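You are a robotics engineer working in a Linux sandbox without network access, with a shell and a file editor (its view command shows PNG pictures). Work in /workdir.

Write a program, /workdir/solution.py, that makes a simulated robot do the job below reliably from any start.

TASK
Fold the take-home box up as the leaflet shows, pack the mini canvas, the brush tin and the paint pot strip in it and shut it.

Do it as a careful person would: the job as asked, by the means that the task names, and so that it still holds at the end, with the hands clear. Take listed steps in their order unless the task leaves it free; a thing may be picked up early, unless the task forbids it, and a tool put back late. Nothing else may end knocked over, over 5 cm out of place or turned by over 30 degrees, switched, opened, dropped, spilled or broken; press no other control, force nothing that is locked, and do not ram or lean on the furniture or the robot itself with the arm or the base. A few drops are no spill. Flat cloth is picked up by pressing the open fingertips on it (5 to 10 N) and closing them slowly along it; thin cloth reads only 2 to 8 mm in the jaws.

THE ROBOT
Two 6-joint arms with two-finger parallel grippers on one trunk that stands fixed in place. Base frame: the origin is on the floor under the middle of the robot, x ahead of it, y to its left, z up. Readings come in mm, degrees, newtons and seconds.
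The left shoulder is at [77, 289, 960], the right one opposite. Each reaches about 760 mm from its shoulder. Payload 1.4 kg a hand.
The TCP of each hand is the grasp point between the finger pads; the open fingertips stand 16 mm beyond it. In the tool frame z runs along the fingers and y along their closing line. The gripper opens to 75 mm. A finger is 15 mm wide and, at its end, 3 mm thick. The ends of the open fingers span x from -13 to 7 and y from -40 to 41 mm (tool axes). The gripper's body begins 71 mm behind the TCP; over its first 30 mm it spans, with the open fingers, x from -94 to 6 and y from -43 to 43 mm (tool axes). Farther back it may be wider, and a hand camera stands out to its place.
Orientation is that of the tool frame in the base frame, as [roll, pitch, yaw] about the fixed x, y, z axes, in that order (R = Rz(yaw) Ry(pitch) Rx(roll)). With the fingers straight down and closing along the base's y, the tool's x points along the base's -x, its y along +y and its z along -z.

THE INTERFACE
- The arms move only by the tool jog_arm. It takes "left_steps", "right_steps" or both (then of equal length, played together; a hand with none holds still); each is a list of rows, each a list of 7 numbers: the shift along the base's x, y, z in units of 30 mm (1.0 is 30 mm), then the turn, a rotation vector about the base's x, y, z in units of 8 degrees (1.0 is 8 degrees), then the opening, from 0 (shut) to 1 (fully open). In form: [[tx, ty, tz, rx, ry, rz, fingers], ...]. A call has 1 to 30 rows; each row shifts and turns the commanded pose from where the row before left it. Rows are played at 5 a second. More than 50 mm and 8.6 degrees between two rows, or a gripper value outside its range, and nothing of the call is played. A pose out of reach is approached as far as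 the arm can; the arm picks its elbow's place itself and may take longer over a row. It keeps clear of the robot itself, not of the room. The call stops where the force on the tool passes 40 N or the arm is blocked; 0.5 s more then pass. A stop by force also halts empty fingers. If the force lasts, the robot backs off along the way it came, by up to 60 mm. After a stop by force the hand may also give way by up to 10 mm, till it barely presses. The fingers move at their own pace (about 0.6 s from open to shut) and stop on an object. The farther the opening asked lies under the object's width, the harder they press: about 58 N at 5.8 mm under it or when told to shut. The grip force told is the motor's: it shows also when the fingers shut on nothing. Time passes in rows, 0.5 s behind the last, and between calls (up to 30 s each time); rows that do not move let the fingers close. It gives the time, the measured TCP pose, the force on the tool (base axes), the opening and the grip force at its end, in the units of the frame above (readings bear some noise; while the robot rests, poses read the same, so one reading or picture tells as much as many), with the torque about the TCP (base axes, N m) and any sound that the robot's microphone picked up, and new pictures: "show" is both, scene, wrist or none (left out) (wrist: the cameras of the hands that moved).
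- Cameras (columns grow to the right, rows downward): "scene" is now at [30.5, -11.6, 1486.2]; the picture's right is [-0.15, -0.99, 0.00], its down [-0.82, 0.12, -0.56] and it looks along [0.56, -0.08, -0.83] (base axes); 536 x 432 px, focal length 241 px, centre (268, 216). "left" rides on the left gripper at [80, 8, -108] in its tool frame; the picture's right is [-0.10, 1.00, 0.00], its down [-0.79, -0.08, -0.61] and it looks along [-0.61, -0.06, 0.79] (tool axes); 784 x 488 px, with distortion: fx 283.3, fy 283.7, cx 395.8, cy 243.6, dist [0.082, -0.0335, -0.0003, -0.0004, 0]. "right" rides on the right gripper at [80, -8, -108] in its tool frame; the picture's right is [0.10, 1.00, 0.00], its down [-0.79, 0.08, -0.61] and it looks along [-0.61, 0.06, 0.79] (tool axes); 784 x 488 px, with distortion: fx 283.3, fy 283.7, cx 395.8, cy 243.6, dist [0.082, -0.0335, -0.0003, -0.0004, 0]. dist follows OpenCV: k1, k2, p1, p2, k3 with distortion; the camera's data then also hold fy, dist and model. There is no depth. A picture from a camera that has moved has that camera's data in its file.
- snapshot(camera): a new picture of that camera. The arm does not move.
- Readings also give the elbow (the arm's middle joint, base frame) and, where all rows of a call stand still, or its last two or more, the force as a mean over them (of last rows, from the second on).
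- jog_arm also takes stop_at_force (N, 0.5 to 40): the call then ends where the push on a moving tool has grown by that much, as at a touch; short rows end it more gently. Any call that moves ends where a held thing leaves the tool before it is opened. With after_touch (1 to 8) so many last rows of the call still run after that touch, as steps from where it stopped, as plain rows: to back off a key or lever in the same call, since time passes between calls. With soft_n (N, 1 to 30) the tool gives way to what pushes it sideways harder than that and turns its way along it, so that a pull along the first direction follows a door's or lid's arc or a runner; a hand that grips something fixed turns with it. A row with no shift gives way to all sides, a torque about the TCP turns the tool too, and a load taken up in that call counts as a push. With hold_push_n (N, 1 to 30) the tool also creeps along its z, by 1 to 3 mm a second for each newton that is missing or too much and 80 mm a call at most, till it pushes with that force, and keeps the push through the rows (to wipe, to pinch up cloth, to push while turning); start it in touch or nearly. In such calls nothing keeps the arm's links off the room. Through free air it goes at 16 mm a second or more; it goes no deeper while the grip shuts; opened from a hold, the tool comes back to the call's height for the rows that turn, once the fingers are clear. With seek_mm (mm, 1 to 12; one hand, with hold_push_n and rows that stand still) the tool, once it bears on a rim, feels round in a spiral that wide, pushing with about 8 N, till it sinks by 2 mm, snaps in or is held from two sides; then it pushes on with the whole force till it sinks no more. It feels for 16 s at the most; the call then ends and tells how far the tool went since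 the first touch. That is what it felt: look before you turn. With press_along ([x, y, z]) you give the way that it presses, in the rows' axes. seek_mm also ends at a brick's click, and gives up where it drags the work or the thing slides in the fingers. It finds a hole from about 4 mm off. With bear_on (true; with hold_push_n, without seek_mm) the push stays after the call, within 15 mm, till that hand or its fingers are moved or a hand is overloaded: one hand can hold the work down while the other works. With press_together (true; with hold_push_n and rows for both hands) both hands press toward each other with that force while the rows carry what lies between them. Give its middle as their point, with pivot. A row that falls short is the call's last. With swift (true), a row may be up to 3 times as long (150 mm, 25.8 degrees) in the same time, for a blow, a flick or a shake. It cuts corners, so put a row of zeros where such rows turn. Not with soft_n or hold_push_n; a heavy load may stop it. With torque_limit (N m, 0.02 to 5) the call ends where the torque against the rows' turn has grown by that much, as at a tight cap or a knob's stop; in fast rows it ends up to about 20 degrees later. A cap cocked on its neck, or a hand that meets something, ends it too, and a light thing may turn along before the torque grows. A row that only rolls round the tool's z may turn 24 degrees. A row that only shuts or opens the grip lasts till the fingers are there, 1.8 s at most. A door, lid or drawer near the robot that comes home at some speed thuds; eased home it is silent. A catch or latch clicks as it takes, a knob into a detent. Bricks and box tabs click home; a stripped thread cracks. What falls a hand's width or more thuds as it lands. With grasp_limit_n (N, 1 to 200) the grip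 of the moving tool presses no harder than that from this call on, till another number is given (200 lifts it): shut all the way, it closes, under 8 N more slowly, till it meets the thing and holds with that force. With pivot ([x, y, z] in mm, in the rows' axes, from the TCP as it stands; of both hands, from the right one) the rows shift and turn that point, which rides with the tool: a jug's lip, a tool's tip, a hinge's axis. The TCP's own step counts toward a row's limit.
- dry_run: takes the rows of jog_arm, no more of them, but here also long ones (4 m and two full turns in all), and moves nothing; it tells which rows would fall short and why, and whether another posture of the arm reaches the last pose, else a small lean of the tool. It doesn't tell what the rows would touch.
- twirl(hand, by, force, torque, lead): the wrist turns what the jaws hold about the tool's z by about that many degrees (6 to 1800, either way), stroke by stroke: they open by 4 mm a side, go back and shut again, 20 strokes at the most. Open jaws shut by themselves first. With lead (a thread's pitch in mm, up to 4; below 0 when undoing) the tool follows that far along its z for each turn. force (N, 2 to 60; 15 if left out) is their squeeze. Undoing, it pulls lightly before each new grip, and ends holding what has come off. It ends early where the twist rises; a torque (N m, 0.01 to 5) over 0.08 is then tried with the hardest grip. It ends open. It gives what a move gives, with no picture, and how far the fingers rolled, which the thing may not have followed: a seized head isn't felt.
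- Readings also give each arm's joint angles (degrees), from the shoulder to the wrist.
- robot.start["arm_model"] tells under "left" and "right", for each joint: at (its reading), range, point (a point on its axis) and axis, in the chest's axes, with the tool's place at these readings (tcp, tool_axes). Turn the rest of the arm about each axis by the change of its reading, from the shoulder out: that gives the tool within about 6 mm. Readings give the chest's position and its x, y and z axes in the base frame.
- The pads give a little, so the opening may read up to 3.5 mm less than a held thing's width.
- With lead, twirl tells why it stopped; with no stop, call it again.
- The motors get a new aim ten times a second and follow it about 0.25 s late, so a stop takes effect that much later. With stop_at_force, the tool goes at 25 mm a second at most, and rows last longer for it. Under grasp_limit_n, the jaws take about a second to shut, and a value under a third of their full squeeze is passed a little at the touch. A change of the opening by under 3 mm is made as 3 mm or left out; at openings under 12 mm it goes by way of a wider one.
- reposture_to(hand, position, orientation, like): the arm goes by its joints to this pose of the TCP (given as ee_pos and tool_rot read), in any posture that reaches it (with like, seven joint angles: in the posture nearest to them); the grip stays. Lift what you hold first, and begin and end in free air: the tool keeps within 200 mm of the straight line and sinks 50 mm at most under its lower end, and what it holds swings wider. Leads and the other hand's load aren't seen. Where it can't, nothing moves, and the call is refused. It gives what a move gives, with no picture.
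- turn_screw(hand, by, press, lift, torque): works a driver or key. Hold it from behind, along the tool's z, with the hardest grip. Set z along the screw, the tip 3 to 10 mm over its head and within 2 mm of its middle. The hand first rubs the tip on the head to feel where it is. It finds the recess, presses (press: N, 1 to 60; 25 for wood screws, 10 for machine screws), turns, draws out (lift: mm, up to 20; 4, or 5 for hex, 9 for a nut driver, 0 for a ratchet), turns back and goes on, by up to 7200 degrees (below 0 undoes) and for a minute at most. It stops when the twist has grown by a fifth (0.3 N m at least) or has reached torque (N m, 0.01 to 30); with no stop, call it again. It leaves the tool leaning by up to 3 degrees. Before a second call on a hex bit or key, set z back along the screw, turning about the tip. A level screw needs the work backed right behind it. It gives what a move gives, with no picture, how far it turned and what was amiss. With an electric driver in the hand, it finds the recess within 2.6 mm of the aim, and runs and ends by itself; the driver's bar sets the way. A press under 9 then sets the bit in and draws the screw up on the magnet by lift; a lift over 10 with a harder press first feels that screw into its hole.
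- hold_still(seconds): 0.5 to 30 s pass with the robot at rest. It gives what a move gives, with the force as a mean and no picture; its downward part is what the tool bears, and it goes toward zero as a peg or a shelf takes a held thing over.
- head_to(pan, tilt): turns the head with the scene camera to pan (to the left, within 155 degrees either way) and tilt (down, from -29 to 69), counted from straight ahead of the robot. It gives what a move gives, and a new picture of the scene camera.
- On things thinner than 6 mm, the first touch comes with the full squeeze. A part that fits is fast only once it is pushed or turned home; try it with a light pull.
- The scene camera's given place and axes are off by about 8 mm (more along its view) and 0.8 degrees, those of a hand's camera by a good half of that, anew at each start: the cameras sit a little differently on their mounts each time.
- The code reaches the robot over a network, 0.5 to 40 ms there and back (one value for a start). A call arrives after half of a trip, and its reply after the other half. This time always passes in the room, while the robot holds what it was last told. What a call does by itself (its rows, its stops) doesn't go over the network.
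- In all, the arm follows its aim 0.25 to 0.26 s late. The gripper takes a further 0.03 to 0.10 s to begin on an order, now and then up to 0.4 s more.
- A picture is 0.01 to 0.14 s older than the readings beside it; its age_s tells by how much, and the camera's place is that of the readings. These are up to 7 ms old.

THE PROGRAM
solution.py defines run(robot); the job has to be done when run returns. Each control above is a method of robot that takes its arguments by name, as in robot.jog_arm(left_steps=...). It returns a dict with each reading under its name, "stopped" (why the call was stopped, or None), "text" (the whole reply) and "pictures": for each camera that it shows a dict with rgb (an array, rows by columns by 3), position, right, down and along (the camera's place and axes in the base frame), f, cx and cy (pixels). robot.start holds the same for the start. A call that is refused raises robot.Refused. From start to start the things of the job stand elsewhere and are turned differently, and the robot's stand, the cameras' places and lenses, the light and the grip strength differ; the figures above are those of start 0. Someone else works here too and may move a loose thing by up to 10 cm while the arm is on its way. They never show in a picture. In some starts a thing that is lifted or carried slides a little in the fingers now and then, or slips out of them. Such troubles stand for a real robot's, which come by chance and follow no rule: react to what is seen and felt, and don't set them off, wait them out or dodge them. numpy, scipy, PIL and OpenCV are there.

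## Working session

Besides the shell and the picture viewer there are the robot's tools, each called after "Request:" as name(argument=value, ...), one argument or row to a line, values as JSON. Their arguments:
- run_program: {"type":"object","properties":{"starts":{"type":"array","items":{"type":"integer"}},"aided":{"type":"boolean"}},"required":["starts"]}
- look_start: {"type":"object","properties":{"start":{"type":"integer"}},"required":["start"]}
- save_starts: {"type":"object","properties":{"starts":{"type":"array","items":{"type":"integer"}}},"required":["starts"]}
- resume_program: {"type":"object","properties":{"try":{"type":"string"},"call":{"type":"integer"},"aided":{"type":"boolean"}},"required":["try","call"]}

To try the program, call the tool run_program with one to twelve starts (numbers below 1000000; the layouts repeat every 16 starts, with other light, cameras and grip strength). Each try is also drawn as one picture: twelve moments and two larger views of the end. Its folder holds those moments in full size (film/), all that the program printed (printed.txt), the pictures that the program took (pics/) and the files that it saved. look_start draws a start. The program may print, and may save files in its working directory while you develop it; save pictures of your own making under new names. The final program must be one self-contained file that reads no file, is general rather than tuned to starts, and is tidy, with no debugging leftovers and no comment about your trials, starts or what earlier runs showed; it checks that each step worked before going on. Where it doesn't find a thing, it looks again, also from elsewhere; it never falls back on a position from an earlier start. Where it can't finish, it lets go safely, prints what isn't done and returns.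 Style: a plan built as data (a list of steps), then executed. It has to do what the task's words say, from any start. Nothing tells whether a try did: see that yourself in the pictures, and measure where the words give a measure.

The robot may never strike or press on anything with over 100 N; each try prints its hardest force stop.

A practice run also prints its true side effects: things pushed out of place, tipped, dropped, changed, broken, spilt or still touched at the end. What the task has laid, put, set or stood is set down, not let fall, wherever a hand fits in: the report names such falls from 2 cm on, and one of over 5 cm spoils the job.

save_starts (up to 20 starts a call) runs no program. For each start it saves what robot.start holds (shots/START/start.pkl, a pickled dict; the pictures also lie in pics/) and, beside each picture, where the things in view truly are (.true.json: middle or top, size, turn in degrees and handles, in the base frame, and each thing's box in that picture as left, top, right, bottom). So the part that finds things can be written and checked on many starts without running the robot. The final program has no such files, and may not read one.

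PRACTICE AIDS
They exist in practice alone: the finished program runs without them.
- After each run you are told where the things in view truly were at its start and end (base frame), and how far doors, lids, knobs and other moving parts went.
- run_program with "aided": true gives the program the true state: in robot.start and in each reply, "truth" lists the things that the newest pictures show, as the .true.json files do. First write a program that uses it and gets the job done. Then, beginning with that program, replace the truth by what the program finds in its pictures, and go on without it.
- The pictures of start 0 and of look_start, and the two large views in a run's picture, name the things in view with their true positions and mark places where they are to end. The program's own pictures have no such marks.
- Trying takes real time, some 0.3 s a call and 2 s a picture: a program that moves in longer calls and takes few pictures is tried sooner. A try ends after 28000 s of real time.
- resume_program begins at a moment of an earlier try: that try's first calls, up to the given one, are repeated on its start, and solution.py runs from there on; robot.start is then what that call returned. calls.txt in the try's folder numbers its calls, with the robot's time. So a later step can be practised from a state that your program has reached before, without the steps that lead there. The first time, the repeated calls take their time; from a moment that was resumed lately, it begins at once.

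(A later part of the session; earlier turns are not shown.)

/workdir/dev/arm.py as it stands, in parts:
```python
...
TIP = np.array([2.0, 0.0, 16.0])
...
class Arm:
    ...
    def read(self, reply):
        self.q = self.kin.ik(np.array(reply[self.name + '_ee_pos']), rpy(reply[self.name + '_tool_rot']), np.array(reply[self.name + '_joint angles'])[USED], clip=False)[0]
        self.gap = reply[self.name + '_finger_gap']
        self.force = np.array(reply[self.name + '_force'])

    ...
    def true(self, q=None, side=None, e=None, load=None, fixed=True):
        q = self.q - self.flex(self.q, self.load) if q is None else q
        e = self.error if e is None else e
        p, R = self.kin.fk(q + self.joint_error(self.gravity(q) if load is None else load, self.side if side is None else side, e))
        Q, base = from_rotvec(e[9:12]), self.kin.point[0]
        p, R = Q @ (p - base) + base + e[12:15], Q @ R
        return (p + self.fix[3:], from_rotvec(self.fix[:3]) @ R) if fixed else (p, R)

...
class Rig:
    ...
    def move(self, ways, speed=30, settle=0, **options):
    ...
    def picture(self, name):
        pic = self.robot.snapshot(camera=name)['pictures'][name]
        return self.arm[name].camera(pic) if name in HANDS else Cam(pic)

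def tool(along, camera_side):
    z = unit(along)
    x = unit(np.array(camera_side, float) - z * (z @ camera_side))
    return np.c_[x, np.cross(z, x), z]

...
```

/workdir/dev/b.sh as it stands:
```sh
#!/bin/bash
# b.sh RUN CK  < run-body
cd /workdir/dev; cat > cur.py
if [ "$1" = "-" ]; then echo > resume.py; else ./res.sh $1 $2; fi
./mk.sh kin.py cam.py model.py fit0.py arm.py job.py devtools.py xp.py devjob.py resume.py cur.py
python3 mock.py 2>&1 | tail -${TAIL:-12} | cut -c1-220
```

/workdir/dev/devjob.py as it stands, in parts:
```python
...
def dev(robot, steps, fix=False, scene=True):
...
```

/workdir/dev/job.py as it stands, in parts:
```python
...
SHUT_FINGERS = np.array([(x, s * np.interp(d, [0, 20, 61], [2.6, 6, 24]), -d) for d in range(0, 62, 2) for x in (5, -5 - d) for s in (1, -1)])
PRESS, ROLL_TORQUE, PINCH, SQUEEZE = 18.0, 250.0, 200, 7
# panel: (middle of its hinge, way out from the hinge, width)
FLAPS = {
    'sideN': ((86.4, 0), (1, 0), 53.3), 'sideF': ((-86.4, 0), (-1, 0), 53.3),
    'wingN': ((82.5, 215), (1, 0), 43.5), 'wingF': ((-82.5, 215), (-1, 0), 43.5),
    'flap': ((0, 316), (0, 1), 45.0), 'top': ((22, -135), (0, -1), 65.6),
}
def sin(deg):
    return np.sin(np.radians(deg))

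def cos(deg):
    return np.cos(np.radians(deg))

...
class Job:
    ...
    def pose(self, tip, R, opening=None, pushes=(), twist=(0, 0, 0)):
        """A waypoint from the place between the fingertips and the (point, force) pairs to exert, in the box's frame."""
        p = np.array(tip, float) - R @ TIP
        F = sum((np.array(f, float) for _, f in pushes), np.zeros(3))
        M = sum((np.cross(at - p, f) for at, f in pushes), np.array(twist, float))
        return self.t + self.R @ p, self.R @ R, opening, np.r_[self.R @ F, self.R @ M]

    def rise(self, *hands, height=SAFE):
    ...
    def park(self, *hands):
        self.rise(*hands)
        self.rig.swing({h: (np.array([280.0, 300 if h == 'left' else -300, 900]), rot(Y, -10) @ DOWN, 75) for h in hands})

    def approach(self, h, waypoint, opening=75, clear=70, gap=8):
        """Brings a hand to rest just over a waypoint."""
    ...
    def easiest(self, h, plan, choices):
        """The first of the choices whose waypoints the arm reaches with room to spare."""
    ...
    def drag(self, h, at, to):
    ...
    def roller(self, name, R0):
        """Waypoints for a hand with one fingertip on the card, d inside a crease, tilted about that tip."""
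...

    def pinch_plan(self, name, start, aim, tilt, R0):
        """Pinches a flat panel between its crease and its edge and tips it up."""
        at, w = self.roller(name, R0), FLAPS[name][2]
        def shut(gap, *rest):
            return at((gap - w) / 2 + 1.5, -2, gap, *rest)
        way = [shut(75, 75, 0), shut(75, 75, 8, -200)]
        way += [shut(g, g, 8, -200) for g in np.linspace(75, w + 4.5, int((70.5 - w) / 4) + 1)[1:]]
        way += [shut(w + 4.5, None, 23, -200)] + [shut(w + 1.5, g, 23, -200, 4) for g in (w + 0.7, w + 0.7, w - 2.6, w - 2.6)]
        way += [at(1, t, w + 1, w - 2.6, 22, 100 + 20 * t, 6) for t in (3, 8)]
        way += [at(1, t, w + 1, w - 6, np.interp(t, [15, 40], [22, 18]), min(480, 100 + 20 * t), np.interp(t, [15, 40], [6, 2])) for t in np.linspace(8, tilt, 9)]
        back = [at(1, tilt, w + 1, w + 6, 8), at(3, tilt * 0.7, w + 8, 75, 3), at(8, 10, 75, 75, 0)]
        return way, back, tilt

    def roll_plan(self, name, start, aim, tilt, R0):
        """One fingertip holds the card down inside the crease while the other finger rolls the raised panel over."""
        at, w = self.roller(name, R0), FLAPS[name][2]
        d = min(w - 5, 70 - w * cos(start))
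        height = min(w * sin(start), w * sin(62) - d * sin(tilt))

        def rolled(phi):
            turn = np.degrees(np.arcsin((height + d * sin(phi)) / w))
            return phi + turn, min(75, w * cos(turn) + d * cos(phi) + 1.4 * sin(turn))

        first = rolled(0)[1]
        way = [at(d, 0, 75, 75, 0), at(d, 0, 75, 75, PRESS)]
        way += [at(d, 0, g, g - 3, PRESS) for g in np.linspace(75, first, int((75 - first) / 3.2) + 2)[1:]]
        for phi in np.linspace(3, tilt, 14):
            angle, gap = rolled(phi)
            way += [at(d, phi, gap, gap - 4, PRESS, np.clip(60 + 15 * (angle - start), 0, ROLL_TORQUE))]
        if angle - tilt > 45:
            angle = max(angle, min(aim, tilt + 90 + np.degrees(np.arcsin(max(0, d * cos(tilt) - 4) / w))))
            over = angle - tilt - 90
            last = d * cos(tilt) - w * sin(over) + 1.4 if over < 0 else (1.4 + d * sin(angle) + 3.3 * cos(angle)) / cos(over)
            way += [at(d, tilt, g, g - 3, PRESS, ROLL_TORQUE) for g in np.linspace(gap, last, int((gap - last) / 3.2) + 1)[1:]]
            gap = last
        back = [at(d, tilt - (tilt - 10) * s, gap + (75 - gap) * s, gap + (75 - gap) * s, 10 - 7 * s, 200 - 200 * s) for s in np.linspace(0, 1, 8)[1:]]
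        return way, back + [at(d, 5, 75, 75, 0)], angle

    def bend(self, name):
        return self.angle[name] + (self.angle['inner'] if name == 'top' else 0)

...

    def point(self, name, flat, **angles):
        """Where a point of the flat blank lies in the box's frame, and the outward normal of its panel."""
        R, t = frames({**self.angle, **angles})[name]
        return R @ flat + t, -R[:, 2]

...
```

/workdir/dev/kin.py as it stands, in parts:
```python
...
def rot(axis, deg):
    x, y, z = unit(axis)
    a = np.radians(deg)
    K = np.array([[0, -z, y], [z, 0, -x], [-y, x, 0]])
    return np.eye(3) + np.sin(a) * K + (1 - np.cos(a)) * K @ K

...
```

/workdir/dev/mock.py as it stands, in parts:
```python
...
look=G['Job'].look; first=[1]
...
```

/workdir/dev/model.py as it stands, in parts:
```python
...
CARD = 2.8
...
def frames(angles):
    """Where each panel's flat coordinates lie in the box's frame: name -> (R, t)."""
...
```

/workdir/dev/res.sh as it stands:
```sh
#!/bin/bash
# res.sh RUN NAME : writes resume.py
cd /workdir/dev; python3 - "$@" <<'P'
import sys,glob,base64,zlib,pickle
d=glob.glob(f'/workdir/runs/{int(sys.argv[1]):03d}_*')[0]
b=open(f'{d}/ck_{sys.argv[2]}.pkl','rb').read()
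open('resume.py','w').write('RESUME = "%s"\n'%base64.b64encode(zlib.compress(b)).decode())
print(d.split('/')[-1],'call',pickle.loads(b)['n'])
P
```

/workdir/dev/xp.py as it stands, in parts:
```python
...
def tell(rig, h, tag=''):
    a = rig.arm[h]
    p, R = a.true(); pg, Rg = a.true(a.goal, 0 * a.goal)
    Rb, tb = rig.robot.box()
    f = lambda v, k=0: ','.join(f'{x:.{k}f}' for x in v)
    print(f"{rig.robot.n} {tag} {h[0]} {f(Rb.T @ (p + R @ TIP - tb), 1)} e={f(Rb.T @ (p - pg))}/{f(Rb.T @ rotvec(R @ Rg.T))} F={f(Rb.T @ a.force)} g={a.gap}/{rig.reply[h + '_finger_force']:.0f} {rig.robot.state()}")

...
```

Request:
resume_program(
  try="061_start3",
  call=378,
  aided=true,
)

```text
start 3: the program ran to its end; ended at 892 s after 79 calls; force stops 1, the hardest at 40 N; side effects: none; picture: runs/063_start3/film.png
truly, at the start (base frame, mm): take-home box middle [417.0, -124.0, 731.0], turned 177.0 degrees; mini canvas middle [399.0, 162.0, 738.0], turned -160.0 degrees; take-home box inside top [417.0, -126.0, 733.0], turned 177.0 degrees; brush tin middle [417.0, 246.0, 738.0], turned 3.0 degrees; paint pot strip middle [281.0, 88.0, 739.0], turned -134.0 degrees; take-home box inner wall middle [427.0, 54.0, 731.0], turned to -0.0 degrees (shut 90.0, open 0.0); take-home box right side middle [304.0, -118.0, 731.0], turned to 0.0 degrees (shut 90.0, open 0.0); take-home box wall top middle [425.0, 24.0, 731.0], turned to -0.0 degrees (shut 90.0, open 0.0); take-home box right front ear middle [311.0, 0.0, 731.0], turned to -0.0 degrees (shut 90.0, open 0.0); take-home box front wall middle [423.0, -6.0, 731.0], turned to -0.0 degrees (shut 90.0, open 0.0); take-home box right back ear middle [298.0, -235.0, 731.0], turned to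 0.0 degrees (shut 90.0, open 0.0); take-home box back wall middle [411.0, -242.0, 731.0], turned to -0.0 degrees (shut 90.0, open 0.0); take-home box left front ear middle [536.0, -12.0, 731.0], turned to -0.0 degrees (shut 90.0, open 0.0); take-home box left side middle [530.0, -130.0, 731.0], turned to 0.0 degrees (shut 90.0, open 0.0); box leaflet middle [657.0, 44.0, 863.0], turned -90.0 degrees; take-home box right lid wing middle [302.0, -353.0, 731.0], turned to 0.0 degrees (shut 90.0, open 0.0)
truly, at the end (base frame, mm): take-home box middle [374.0, -152.0, 731.0], turned -179.0 degrees; mini canvas middle [415.0, 93.0, 738.0], turned -152.0 degrees; take-home box inside top [374.0, -154.0, 733.0], turned -179.0 degrees; brush tin middle [417.0, 246.0, 738.0], turned 3.0 degrees; paint pot strip middle [281.0, 88.0, 739.0], turned -134.0 degrees; take-home box right back ear middle [318.0, -243.0, 758.0], turned to 85.2 degrees (shut 90.0, open 0.0); take-home box right lid wing middle [276.0, -388.0, 741.0], turned to 28.1 degrees (shut 90.0, open 0.0); take-home box back wall middle [375.0, -270.0, 731.0], turned to -0.0 degrees (shut 90.0, open 0.0); take-home box right side middle [288.0, -153.0, 758.0], turned to 89.4 degrees (shut 90.0, open 0.0); take-home box lid middle [376.0, -383.0, 731.0], turned to -0.0 degrees (shut 90.0, open 0.0); take-home box left back ear middle [433.0, -244.0, 758.0], turned to 81.0 degrees (shut 90.0, open 0.0); take-home box lid flap middle [377.0, -471.0, 754.0], turned to 86.9 degrees (shut 90.0, open 0.0); take-home box left lid wing middle [479.0, -386.0, 732.0], turned to 0.8 degrees (shut 90.0, open 0.0); take-home box left side middle [461.0, -151.0, 758.0], turned to 89.4 degrees (shut 90.0, open 0.0); take-home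 box wall top middle [373.0, -63.0, 784.0], turned to 92.3 degrees (shut 90.0, open 0.0); take-home box inner wall middle [374.0, -67.0, 758.0], turned to 87.0 degrees (shut 90.0, open 0.0)
truly, parts that move: take-home box inner wall turns from 90 (shut) to 0 (open) degrees: -0 at the start, -0 to 87 on the way, 87 at the end; take-home box right side turns from 90 (shut) to 0 (open) degrees: 0 at the start, 0 to 89.5 on the way, 89.4 at the end; take-home box wall top turns from 90 (shut) to 0 (open) degrees: -0 at the start, -0 to 92.5 on the way, 92.3 at the end; take-home box right front ear turns from 90 (shut) to 0 (open) degrees: -0 at the start, -0 to 89.6 on the way, 89.6 at the end; take-home box front wall turns from 90 (shut) to 0 (open) degrees: -0 at the start, -0 to 89.5 on the way, 89.5 at the end; take-home box right back ear turns from 90 (shut) to 0 (open) degrees: 0 at the start, 0 to 85.4 on the way, 85.2 at the end; take-home box back wall turns from 90 (shut) to 0 (open) degrees: -0 at the start, -0.4 to 0.1 on the way, -0 at the end; take-home box left front ear turns from 90 (shut) to 0 (open) degrees: -0 at the start, -0 to -0 on the way, -0 at the end
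stroke wingF from 0 to 44 tilt 44 lean 0 side 1 score 41
386 top r -98.8,211.1,17.5 e=5,-4,-2/0,-1,-0 F=3,-1,16 g=36.8/0 sideN=90 sideF=90 fearN=90 fearF=90 bearN=85 bearF=81 front=90 top=92 inner=87 flap=98 box=375,-161,732,-177,0
stroke wingF from 0 to 44 tilt 44 lean 0 side 1 score 41
394 top r -94.8,211.9,17.2 e=3,-4,-3/0,-1,-0 F=1,-1,15 g=36.6/0 box=377,-161,732,-177,0
stroke wingF from 0 to 44 tilt 44 lean 0 side 1 score 41
   ! 401 stopped in row 8 (right hand): the arm was blocked (hand on something outside); the comman []
403 top r -97.6,214.3,17.6 e=-0,0,0/0,0,-0 F=1,-1,4 g=37.4/0 box=377,-163,732,-177,0
stroke wingN from 0 to 44 tilt 44 lean 0 side 1 score 41
413 top r 102.3,215.6,16.2 e=4,1,-3/5,2,-3 F=4,-5,26 g=35.3/0 
stroke wingN from 0 to 44 tilt 44 lean 0 side 1 score 41
421 top r 98.0,216.1,18.6 e=6,-0,-1/-0,1,-0 F=1,1,24 g=40.1/15 flap=87 wingN=46 box=376,-156,732,-178,0
CKPT b 424
stroke wingN from 22 to 156 tilt 40 lean 0 side 1 score 154
428 top r 95.2,215.5,0.1 e=7,1,-3/0,2,-0 F=4,-1,27 g=69.0/0 wingN=22
430 top r 91.4,216.0,7.7 e=5,1,-2/-0,2,-0 F=3,2,25 g=64.7/0 wingN=27
432 top r 90.4,216.1,13.6 e=8,1,-2/0,1,0 F=1,2,24 g=57.8/6 wingN=43
434 top r 89.1,216.3,18.0 e=13,1,-1/0,-0,1 F=-0,2,23 g=51.2/4 wingN=57
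436 top r 94.8,217.5,18.2 e=23,1,-0/-0,-3,1 F=3,2,22 g=40.9/18 wingN=52 box=378,-155,732,-178,0
438 top r 94.4,217.2,18.3 e=28,1,4/-0,-4,1 F=3,2,24 g=40.9/4 
440 top r 93.8,217.2,18.7 e=32,1,8/-0,-5,1 F=3,1,23 g=40.9/4 wingN=55
442 top r 93.7,217.1,18.8 e=33,1,10/-0,-5,1 F=4,2,24 g=40.9/4 
stroke wingF from 0 to 44 tilt 44 lean 0 side 1 score 41
   ! 450 stopped in row 16 (right hand): the force on the tool passed its limit at 40 N (the readin []
452 top r -107.5,215.2,3.1 e=-0,0,0/0,-0,-0 F=-1,1,3 g=41.2/4 wingN=28 wingF=2 box=379,-153,732,-177,0
CKPT f 457
sideN=89 sideF=89 fearN=90 fearF=90 bearN=85 bearF=81 front=90 top=92 inner=87 flap=87 wingN=28 box=374,-152,731,-179,0
```

```bash
cd /workdir/dev; cat >> job.py <<'E'

    def raise_lid(self, h, aim=65):
        """Grips the flap and lifts the lid by it, which creases the back wall."""
        self.look()

        def at(back, opening=0, pull=0.0):
            Q, t = frames({'back': back, 'flap': 92})['flap']
            tip = Q @ [0, 342, CARD / 2] + t
            return self.pose(tip, Q @ tool(-Y, X), opening, [(tip, pull * Q[:, 1])])

        self.approach(h, at(0, 40), 40, clear=66, gap=0)
        self.rig.move({h: [at(0, g) for g in (30, 22, 15, 8, 0, 0, 0, 0)]})
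        self.tell(h, 'grip')
        self.rig.move({h: [at(a, 0, min(1.5, a / 10)) for a in np.linspace(0, aim, 14)]}, speed=12, settle=1)
        self.rig.picture('scene'); self.tell(h, 'up')
        self.rig.robot.hold_still(seconds=3)
        self.rig.move({h: [at(a) for a in np.linspace(aim, 28, 8)] + [at(28, 30)] * 4}, speed=15)
        self.angle['back'] = 26
        self.rise(h, height=150)

    def lid_pose(self, back, lid, force=(0, 0, 0)):
        """The open fingertips against the lid's outer face, near the flap's crease."""
        Q, t = frames({'back': back, 'lid': lid})['lid']
        crease = Q @ [0, 316, 0] + t
        corner = crease - 25 * (Q[:, 1] if back + lid > 90 else Z)
        tip = corner + 5 * Y
        return self.pose(tip, tool(-Z, -Y), 50, [(tip, np.array(force, float))])

    def shut_lid(self, h):
        self.look()
        start = self.angle['back'] + self.angle['lid']
        self.approach(h, self.lid_pose(start - 8, 0, ), 50, clear=170, gap=0)
        for back, lid in [(a, 0) for a in np.arange(start, 88, 10)] + [(90, a) for a in range(0, 61, 10)]:
            total = back + lid
            self.rig.move({h: [self.lid_pose(back, lid, (0, -2.5 * sin(total) - 1, 2 * min(0, cos(total))))]}, speed=12)
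            if total % 30 < 10: self.rig.picture('scene'); self.tell(h, f'T{total:.0f}')
            if (back, lid) == (90, 10): self.park('left')
        for back, lid, F in ((84, 74, (0, 0, -3)), (82, 84, (0, 0, -3)), (82, 92, (0, 0, -4)), (90, 90, (0, -4, -10)), (90, 90, (0, -6, -20))):
            self.rig.move({h: [self.lid_pose(back, lid, F)] * 4}, speed=8)
            self.rig.picture('scene'); self.tell(h, f'{back},{lid}')
        self.rig.robot.hold_still(seconds=3)
        self.rig.move({h: [self.lid_pose(90, 90), self.lid_pose(90, 70)]}, speed=8)
        self.rig.picture('scene'); self.tell(h, 'off')
E
TAIL=30 ./b.sh 61 a <<'E'
STEPS=[('rise','right'),('hold','left',(10,30),35,15),('raise_lid','right'),('ck','b'),('shut_lid','right'),('ck','f')]
def run(robot): dev(robot, STEPS)
E
```

```text
061_start3 call 378
  near: ('hold', 'left', (10, 30)) [('l body sideF', 1)]
Traceback (most recent call last):
  File "/workdir/dev/mock.py", line 60, in <module>
    t=time.time(); G['run'](Fake()); print(f'mock ok: sim {T[0]:.0f}s cpu {time.time()-t:.1f}s')
                   ~~~~~~~~^^^^^^^^
  File "solution.py", line 1138, in run
    def run(robot): dev(robot, STEPS)
                    ~~~^^^^^^^^^^^^^^
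  File "solution.py", line 1128, in dev
    getattr(job, step[0])(*step[1:])
    ~~~~~~~~~~~~~~~~~~~~~^^^^^^^^^^^
  File "solution.py", line 941, in raise_lid
    self.rig.move({h: [at(a, 0, min(1.5, a / 10)) for a in np.linspace(0, aim, 14)]}, speed=12, settle=1)
    ~~~~~~~~~~~~~^^^^^^^^^^^^^^^^^^^^^^^^^^^^^^^^^^^^^^^^^^^^^^^^^^^^^^^^^^^^^^^^^^^^^^^^^^^^^^^^^^^^^^^^
  File "solution.py", line 484, in move
    paths = {h: self.joint_path(self.arm[h], way, speed) for h, way in ways.items()}
                ~~~~~~~~~~~~~~~^^^^^^^^^^^^^^^^^^^^^^^^^
  File "solution.py", line 434, in joint_path
    raise Trouble(f'the {arm.name} hand cannot reach {np.round(p)} {np.round(q)}')
x.Trouble: the right hand cannot reach [ 391. -308.  951.] [ 19.  41.  81.  91. 149.  38.]
```

```bash
cd /workdir/dev; python3 - <<'E'
s=open('job.py').read()
s=s.replace("return self.pose(tip, Q @ tool(-Y, X), opening, [(tip, pull * Q[:, 1])])","return self.pose(tip, rot(X, -0.15 * back) @ Q @ tool([-sin(25), -cos(25), 0], X), opening, [(tip, pull * Q[:, 1])])")
open('job.py','w').write(s)
E
TAIL=30 ./b.sh 61 a <<'E'
STEPS=[('rise','right'),('hold','left',(25,30),30,15),('raise_lid','right'),('ck','b'),('shut_lid','right'),('ck','f')]
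def run(robot): dev(robot, STEPS)
E
```

```text
061_start3 call 378
  near: ('raise_lid', 'right') [('r wrist other-wrist', 8)]
  near: ('shut_lid', 'right') [('l wrist other-cam', -14), ('l body other-cam', -11)]

mock ok: sim 79s cpu 0.7s
```

```bash
cd /workdir/dev; TAIL=8 ./b.sh 25 d <<'E'
def trial(self, name, twist, press, cap, speed, lean=0, pull=4):
    h = 'right'; rig = self.rig; arm = rig.arm[h]
    rig.picture('scene'); self.look()
    hinge, out, w = FLAPS[name]; out = np.array([*out, 0.0])
    t0 = self.t.copy(); w0 = self.angle[name]
    def plan(side):
        at = self.roller(name, rot(out, lean * side) @ tool(-Z, side * np.cross(out, Z)))
        def shut(gap, *rest): return at((gap - w) / 2 + 1, -3.5, gap, *rest)
        g = w + 13
        a = [shut(g, g, 0), shut(g, g, 10, twist / 2), shut(w + 4, w + 3, 10, twist / 2), shut(w + 4, None, press, twist)]
        b = [shut(w + 1.5, w - 7, press, twist, 0)] * 5
        c = [at(1, 3, w + 1, w - 7, press, 100, pull), at(1, 11, w + 1, w - 7, press, 280, pull), at(1, 19, w + 1, w - 7, press, 420, pull)]
        back = [at(1, 8, w + 1, w - 7, press, 200), at(1, 0, w + 1, w + 13, 5), at(-15, 0, 20, 20, 0)]
        return a, b, c, back, at
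    side = self.easiest(h, lambda s: plan(s)[0] + plan(s)[2], (1, -1))
    a, b, c, back, at = plan(side)
    self.approach(h, a[0], w + 13, clear=30, gap=5)
    rig.move({h: a}, speed=6)
    rig.move({h: b}, grasp_limit_n=cap)
    def st():
        self.look(); p, R = arm.true(); inner = self.R.T @ (p + R @ TIP - self.t); y = self.R.T @ R[:, 1]; y = y * np.sign(y @ out)
        return f"d={-(inner - y * arm.gap / 2 - [*hinge, 0]) @ out:.1f} tilt={np.degrees(np.arcsin(y[2])):.1f} g={arm.gap}/{rig.reply[h + '_finger_force']:.0f} W={self.angle[name]:.0f}"
    rig.picture(h); s0 = st()
    rig.move({h: c}, speed=speed, show='wrist'); s1 = st()
    rig.robot.hold_still(seconds=2); rig.picture(h); self.look(); w2 = self.angle[name]
    rig.move({h: back[:2]}, speed=10)
    self.rise(h, height=6)
    p = [at(-15, 0, 20, 20, F) for F in (0, 8, 0)]
    rig.move({h: [(p[0][0] + 14 * Z, p[0][1], 20)] + p}, speed=15, grasp_limit_n=200)
    self.rise(h, height=20)
    print(f'{name} w0={w0:.0f} tw{twist} P{press} cap{cap} v{speed} l{lean}: {s0} | {s1} | {w2:.0f} moved {np.linalg.norm(self.t - t0):.0f}')
V = [(-200, 22, 200, 6), (-500, 22, 200, 6), (-500, 22, 200, 20), (-500, 22, 22, 20), (-500, 16, 200, 20)]
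STEPS=[('park','left')] + [(trial, n, *v) for n in ('wingF', 'wingN', 'sideF') for v in V]
def run(robot): dev(robot, STEPS)
E
```

```text
025_start3 call 31
wingN w0=0 tw-500 P16 cap200 v20 l0: d=-2.3 tilt=-3.5 g=36.5/0 W=0 | d=-2.9 tilt=19.0 g=36.5/0 W=0 | 0 moved 0
sideF w0=0 tw-200 P22 cap200 v6 l0: d=-3.4 tilt=-3.4 g=46.3/0 W=0 | d=-3.4 tilt=18.9 g=46.3/0 W=0 | 0 moved 0
sideF w0=0 tw-500 P22 cap200 v6 l0: d=-2.1 tilt=-3.4 g=46.3/0 W=0 | d=-3.4 tilt=18.9 g=46.3/0 W=0 | 0 moved 0
sideF w0=0 tw-500 P22 cap200 v20 l0: d=-2.1 tilt=-3.4 g=46.3/0 W=0 | d=-3.4 tilt=18.9 g=46.3/0 W=0 | 0 moved 0
sideF w0=0 tw-500 P22 cap22 v20 l0: d=-2.1 tilt=-3.4 g=46.3/0 W=0 | d=-3.4 tilt=18.9 g=46.3/0 W=0 | 0 moved 0
sideF w0=0 tw-500 P16 cap200 v20 l0: d=-2.1 tilt=-3.4 g=46.3/0 W=0 | d=-3.4 tilt=18.9 g=46.3/0 W=0 | 0 moved 0

mock ok: sim 242s cpu 2.1s
```

Request:
resume_program(
  try="025_start3",
  call=31,
  aided=true,
)

```text
start 3: the program ran to its end; ended at 303 s after 188 calls; force stops 2, the hardest at 41 N; side effects: none; picture: runs/064_start3/film.png
truly, at the start (base frame, mm): take-home box middle [417.0, -124.0, 731.0], turned 177.0 degrees; mini canvas middle [399.0, 162.0, 738.0], turned -160.0 degrees; take-home box inside top [417.0, -126.0, 733.0], turned 177.0 degrees; brush tin middle [417.0, 246.0, 738.0], turned 3.0 degrees; paint pot strip middle [281.0, 88.0, 739.0], turned -134.0 degrees; take-home box inner wall middle [427.0, 54.0, 731.0], turned to -0.0 degrees (shut 90.0, open 0.0); take-home box right side middle [304.0, -118.0, 731.0], turned to 0.0 degrees (shut 90.0, open 0.0); take-home box wall top middle [425.0, 24.0, 731.0], turned to -0.0 degrees (shut 90.0, open 0.0); take-home box right front ear middle [311.0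, 0.0, 731.0], turned to -0.0 degrees (shut 90.0, open 0.0); take-home box front wall middle [423.0, -6.0, 731.0], turned to -0.0 degrees (shut 90.0, open 0.0); take-home box right back ear middle [298.0, -235.0, 731.0], turned to 0.0 degrees (shut 90.0, open 0.0); take-home box back wall middle [411.0, -242.0, 731.0], turned to -0.0 degrees (shut 90.0, open 0.0); take-home box left front ear middle [536.0, -12.0, 731.0], turned to -0.0 degrees (shut 90.0, open 0.0); take-home box left side middle [530.0, -130.0, 731.0], turned to 0.0 degrees (shut 90.0, open 0.0); box leaflet middle [657.0, 44.0, 863.0], turned -90.0 degrees; take-home box right lid wing middle [302.0, -353.0, 731.0], turned to 0.0 degrees (shut 90.0, open 0.0)
truly, at the end (base frame, mm): take-home box middle [335.0, -149.0, 735.0], turned -173.0 degrees; mini canvas middle [399.0, 162.0, 738.0], turned -160.0 degrees; take-home box inside top [335.0, -150.0, 737.0], turned -173.0 degrees; brush tin middle [417.0, 246.0, 738.0], turned 3.0 degrees; paint pot strip middle [276.0, 92.0, 739.0], turned -135.0 degrees; take-home box left side middle [446.0, -136.0, 741.0], turned to 12.6 degrees (shut 90.0, open 0.0); take-home box left front ear middle [433.0, -19.0, 745.0], turned to 0.4 degrees (shut 90.0, open 0.0); take-home box left back ear middle [460.0, -253.0, 737.0], turned to 0.5 degrees (shut 90.0, open 0.0); take-home box front wall middle [321.0, -31.0, 740.0], turned to 1.6 degrees (shut 90.0, open 0.0); take-home box back wall middle [348.0, -266.0, 732.0], turned to 1.2 degrees (shut 90.0, open 0.0); take-home box wall top middle [318.0, -1.0, 742.0], turned to 0.3 degrees (shut 90.0, open 0.0); take-home box inner wall middle [314.0, 28.0, 744.0], turned to 0.1 degrees (shut 90.0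, open 0.0); take-home box left lid wing middle [463.0, -370.0, 735.0], turned to 9.5 degrees (shut 90.0, open 0.0); take-home box right side middle [222.0, -161.0, 736.0], turned to 0.6 degrees (shut 90.0, open 0.0); box leaflet middle [657.0, 44.0, 863.0], turned -90.0 degrees; take-home box lid middle [361.0, -378.0, 732.0], turned to 0.7 degrees (shut 90.0, open 0.0)
truly, parts that move: take-home box inner wall turns from 90 (shut) to 0 (open) degrees: -0 at the start, -0.2 to 0.1 on the way, 0.1 at the end; take-home box right side turns from 90 (shut) to 0 (open) degrees: 0 at the start, 0 to 1.5 on the way, 0.6 at the end; take-home box wall top turns from 90 (shut) to 0 (open) degrees: -0 at the start, -0.3 to 0.3 on the way, 0.3 at the end; take-home box right front ear turns from 90 (shut) to 0 (open) degrees: -0 at the start, -0 to 0.3 on the way, 0.3 at the end; take-home box front wall turns from 90 (shut) to 0 (open) degrees: -0 at the start, -0 to 1.6 on the way, 1.6 at the end; take-home box right back ear turns from 90 (shut) to 0 (open) degrees: 0 at the start, 0 to 0.4 on the way, 0.4 at the end; take-home box back wall turns from 90 (shut) to 0 (open) degrees: -0 at the start, -0.8 to 1.2 on the way, 1.2 at the end; take-home box left front ear turns from 90 (shut) to 0 (open) degrees: -0 at the start, -0 to 0.9 on the way, 0.4 at the end
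wingF w0=0 tw-200 P22 cap200 v6 l0: d=-7.0 tilt=-2.5 g=38.8/12 W=0 | d=-2.7 tilt=19.0 g=35.7/0 W=0 | 0 moved 0
wingF w0=-0 tw-500 P22 cap200 v6 l0: d=-5.0 tilt=-2.6 g=38.8/14 W=1 | d=-2.8 tilt=19.4 g=35.4/0 W=0 | 0 moved 0
wingF w0=-0 tw-500 P22 cap200 v20 l0: d=-6.1 tilt=-2.4 g=39.7/14 W=2 | d=-1.4 tilt=18.7 g=39.7/15 W=23 | 23 moved 0
wingF w0=6 tw-500 P22 cap22 v20 l0: d=-0.0 tilt=-3.0 g=43.6/18 W=6 | d=1.6 tilt=19.0 g=41.3/20 W=29 | 29 moved 1
wingF w0=8 tw-500 P16 cap200 v20 l0: d=-6.3 tilt=-2.4 g=38.4/11 W=10 | d=-2.4 tilt=17.1 g=38.4/11 W=30 | 30 moved 8
   choice 1 0
   ! 99  ["right hand out of reach, approached as far as the arm can: row 6 (row 6: the arm would meet the robot's body; short by 9.0 mm and 2.0 degrees)"]
   ! 100  ["right hand out of reach, approached as far as the arm can: row 2 (row 2: the arm would meet the robot's body; short by 5.0 mm and 1.0 degrees)"]
   ! 102 stopped in row 6 (right hand): the force on the tool passed its limit at 41 N (the reading []
wingN w0=0 tw-200 P22 cap200 v6 l0: d=-8.4 tilt=-2.7 g=38.5/10 W=0 | d=-6.0 tilt=4.4 g=36.5/0 W=0 | 0 moved 0
   choice 1 0
   ! 113 stopped in row 1 (right hand): the force on the tool passed its limit at 40 N (the reading []
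wingN w0=-0 tw-500 P22 cap200 v6 l0: d=-5.0 tilt=-3.3 g=44.3/0 W=0 | d=-9.0 tilt=19.8 g=35.3/0 W=0 | 0 moved 1
   choice 1 0
wingN w0=-0 tw-500 P22 cap200 v20 l0: d=-4.5 tilt=-3.2 g=39.8/15 W=2 | d=-4.1 tilt=19.2 g=39.8/15 W=24 | 24 moved 1
   choice 1 3
wingN w0=7 tw-500 P22 cap22 v20 l0: d=-0.9 tilt=-3.3 g=42.9/19 W=7 | d=-1.9 tilt=19.5 g=41.6/20 W=30 | 30 moved 0
wingN w0=9 tw-500 P16 cap200 v20 l0: d=-3.5 tilt=-3.1 g=38.6/11 W=12 | d=-2.7 tilt=19.3 g=38.5/10 W=34 | 34 moved 1
sideF w0=1 tw-200 P22 cap200 v6 l0: d=-4.5 tilt=-2.7 g=49.0/14 W=0 | d=-2.1 tilt=19.2 g=48.9/13 W=22 | 22 moved 1
sideF w0=6 tw-500 P22 cap200 v6 l0: d=-3.6 tilt=-2.6 g=49.7/15 W=6 | d=-1.0 tilt=19.5 g=49.3/23 W=28 | 28 moved 2
sideF w0=9 tw-500 P22 cap200 v20 l0: d=-2.9 tilt=-2.6 g=49.4/15 W=9 | d=-0.1 tilt=18.9 g=49.2/14 W=31 | 31 moved 2
sideF w0=11 tw-500 P22 cap22 v20 l0: d=-2.5 tilt=-2.7 g=49.5/15 W=10 | d=0.6 tilt=18.9 g=49.3/14 W=32 | 32 moved 2
sideF w0=12 tw-500 P16 cap200 v20 l0: d=-5.1 tilt=-2.3 g=46.8/2 W=14 | d=-2.3 tilt=19.5 g=46.9/3 W=35 | 35 moved 2
sideF=13 front=2 wingN=10 wingF=10 box=335,-149,735,-173,2
```

```bash
cd /workdir/dev; python3 - <<'E'
s=open('job.py').read()
a=s.index('    def pinch_plan'); b=s.index('    def point(self')
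new='''    def pinch_plan(self, name, start, aim, tilt, R0):
        """Pinches a flat panel between its crease and its edge and tips it up."""
        at, w = self.roller(name, R0), FLAPS[name][2]

        def shut(gap, *rest):
            return at((gap - w) / 2 + 1, -3.5, gap, *rest)

        land = [shut(w + 13, w + 13, 0), shut(w + 13, w + 13, 10, -250), shut(w + 4, w + 3, 10, -250), shut(w + 4, None, PRESS, -500)]
        land += [shut(w + 1.5, w - 7, PRESS, -500)] * 5
        turn = [at(1, t, w + 1, w - 7, np.interp(t, [15, 40], [PRESS, 14]), min(420, 40 + 20 * t), 4) for t in np.linspace(3, tilt, int(tilt / 6) + 1)]
        back = [at(1, tilt, w + 1, w + 6, 8), at(3, tilt * 0.7, w + 8, 75, 3), at(8, 10, 75, 75, 0)]
        return land, turn, back, tilt + 3

    def roll_plan(self, name, start, aim, tilt, R0):
        """One fingertip holds the card down inside the crease while the other finger rolls the raised panel over."""
        at, w = self.roller(name, R0), FLAPS[name][2]
        d = min(w - 5, 70 - w * cos(start))
        height = min(w * sin(start), w * sin(66) - d * sin(tilt))

        def rolled(phi):
            turn = np.degrees(np.arcsin((height + d * sin(phi)) / w))
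            return phi + turn, min(75, w * cos(turn) + d * cos(phi) + 1.4 * sin(turn))

        first = rolled(0)[1]
        land = [at(d, 0, 75, 75, 0), at(d, 0, 75, 75, PRESS)] + [at(d, 0, first, first - 4, PRESS, 0, PULL / 2)] * 5
        turn = []
        for phi in np.linspace(4, tilt, 10):
            angle, gap = rolled(phi)
            turn += [at(d, phi, gap, gap - 4, PRESS, np.clip(60 + 15 * (angle - start), 0, ROLL_TORQUE), PULL)]
        if angle - tilt > 45:
            angle = max(angle, min(aim, tilt + 90 + np.degrees(np.arcsin(max(0, d * cos(tilt) - 4) / w))))
            over = angle - tilt - 90
            last = d * cos(tilt) - w * sin(over) + 1.4 if over < 0 else (1.4 + d * sin(angle) + 3.3 * cos(angle)) / cos(over)
            turn += [at(d, tilt, g, g - 3, PRESS, ROLL_TORQUE, PULL * min(1, g / 25)) for g in np.linspace(gap, last, int((gap - last) / 3.2) + 1)[1:]]
            gap = last
        back = [at(d, tilt - (tilt - 10) * s, gap + (75 - gap) * s, gap + (75 - gap) * s, 10 - 7 * s, 200 - 200 * s) for s in np.linspace(0, 1, 8)[1:]]
        return land, turn, back + [at(d, 5, 75, 75, 0)], angle

    def bend(self, name):
        return self.angle[name] + (self.angle['inner'] if name == 'top' else 0)

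    def stroke(self, h, name, aim):
        arm, out, start = self.rig.arm[h], [*FLAPS[name][1], 0], self.bend(name)
        plan, leans, tilts = (self.pinch_plan, [0], (56, 50, 44, 40, 35)) if start < 15 else (self.roll_plan, [0, 15, -15, 28, -28], (44, 40, 35, 30, 25))
        options = []
        for tilt in tilts:
            for lean in leans:
                for side in (1, -1):
                    R0 = rot(out, lean) @ tool(-Z, side * np.cross(out, Z))
                    land, turn, back, angle = plan(name, start, aim, tilt, R0)
                    slack = arm.slack([land[0], turn[-1]])
                    options.append((min(angle, aim) - tilt / 4 - abs(lean) / 3 + min(slack, 8) - 200 * (slack < 2), land, turn, back, angle, lean, side, tilt))
        score, land, turn, back, angle, lean, side, tilt = max(options, key=lambda o: o[0])
        print(f'stroke {name} from {start:.0f} to {angle:.0f} tilt {tilt} lean {lean} side {side} score {score:.0f}')
        self.approach(h, land[0], land[0][2], gap=5)
        self.rig.move({h: land}, speed=6, grasp_limit_n=PINCH if start < 15 else SQUEEZE)
        self.rig.move({h: turn}, speed=20, show='wrist')
        self.tell(h, 'top')
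        self.rig.robot.hold_still(seconds=4)
        self.rig.move({h: back}, speed=15, grasp_limit_n=200)
        self.rig.picture(h)
        self.angle[name] = 0.555 * angle

    def place(self, h, x, y, at=(0, 30), within=12):
        self.look()
        if np.linalg.norm(self.t[:2] - [x, y]) > within:
            self.drag(h, at, np.array([x, y]))

    def crease(self, h, name, rest, x=None):
        for _ in range(6):
            self.look()
            if self.bend(name) > rest - 4:
                return
            if x: self.place(h, x, -160)
            self.stroke(h, name, 166 if name[0] != 's' else 137)

'''
s=s[:a]+new+s[b:]
s=s.replace("PRESS, ROLL_TORQUE, PINCH, SQUEEZE = 18.0, 250.0, 200, 7","PRESS, ROLL_TORQUE, PINCH, SQUEEZE, PULL = 20.0, 250.0, 22, 9, 5.0")
open('job.py','w').write(s)
E
TAIL=18 ./b.sh 25 d <<'E'
STEPS=[('park','left'),('crease','right','sideF',20,375),('crease','right','wingF',20,375),('crease','right','flap',20,385),('crease','right','sideN',20,405),('crease','right','wingN',20,405),('ck','b'),
  ('crease','right','sideN',74,405),('crease','right','wingN',90,405),('crease','right','sideF',74,375),('crease','right','wingF',90,375),('crease','right','flap',90,385),('ck','c')]
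def run(robot): dev(robot, STEPS)
E
```

```text
025_start3 call 31
stroke sideF from 0 to 59 tilt 56 lean 0 side 1 score 53
stroke wingF from 0 to 59 tilt 56 lean 0 side 1 score 53
stroke flap from 0 to 59 tilt 56 lean 0 side 1 score 53
stroke sideN from 0 to 43 tilt 40 lean 0 side -1 score 41
stroke wingN from 0 to 47 tilt 44 lean 0 side -1 score 44
stroke sideN from 24 to 87 tilt 44 lean -15 side 1 score 79
stroke sideN from 48 to 137 tilt 25 lean 0 side -1 score 139
stroke wingN from 26 to 157 tilt 40 lean 0 side -1 score 154
stroke sideF from 33 to 137 tilt 30 lean 0 side 1 score 138
stroke wingF from 33 to 161 tilt 44 lean 0 side 1 score 158
stroke flap from 33 to 159 tilt 44 lean 0 side 1 score 156
  near: ('crease', 'right', 'flap') [('r body wingF', 0)]

mock ok: sim 244s cpu 3.9s
```

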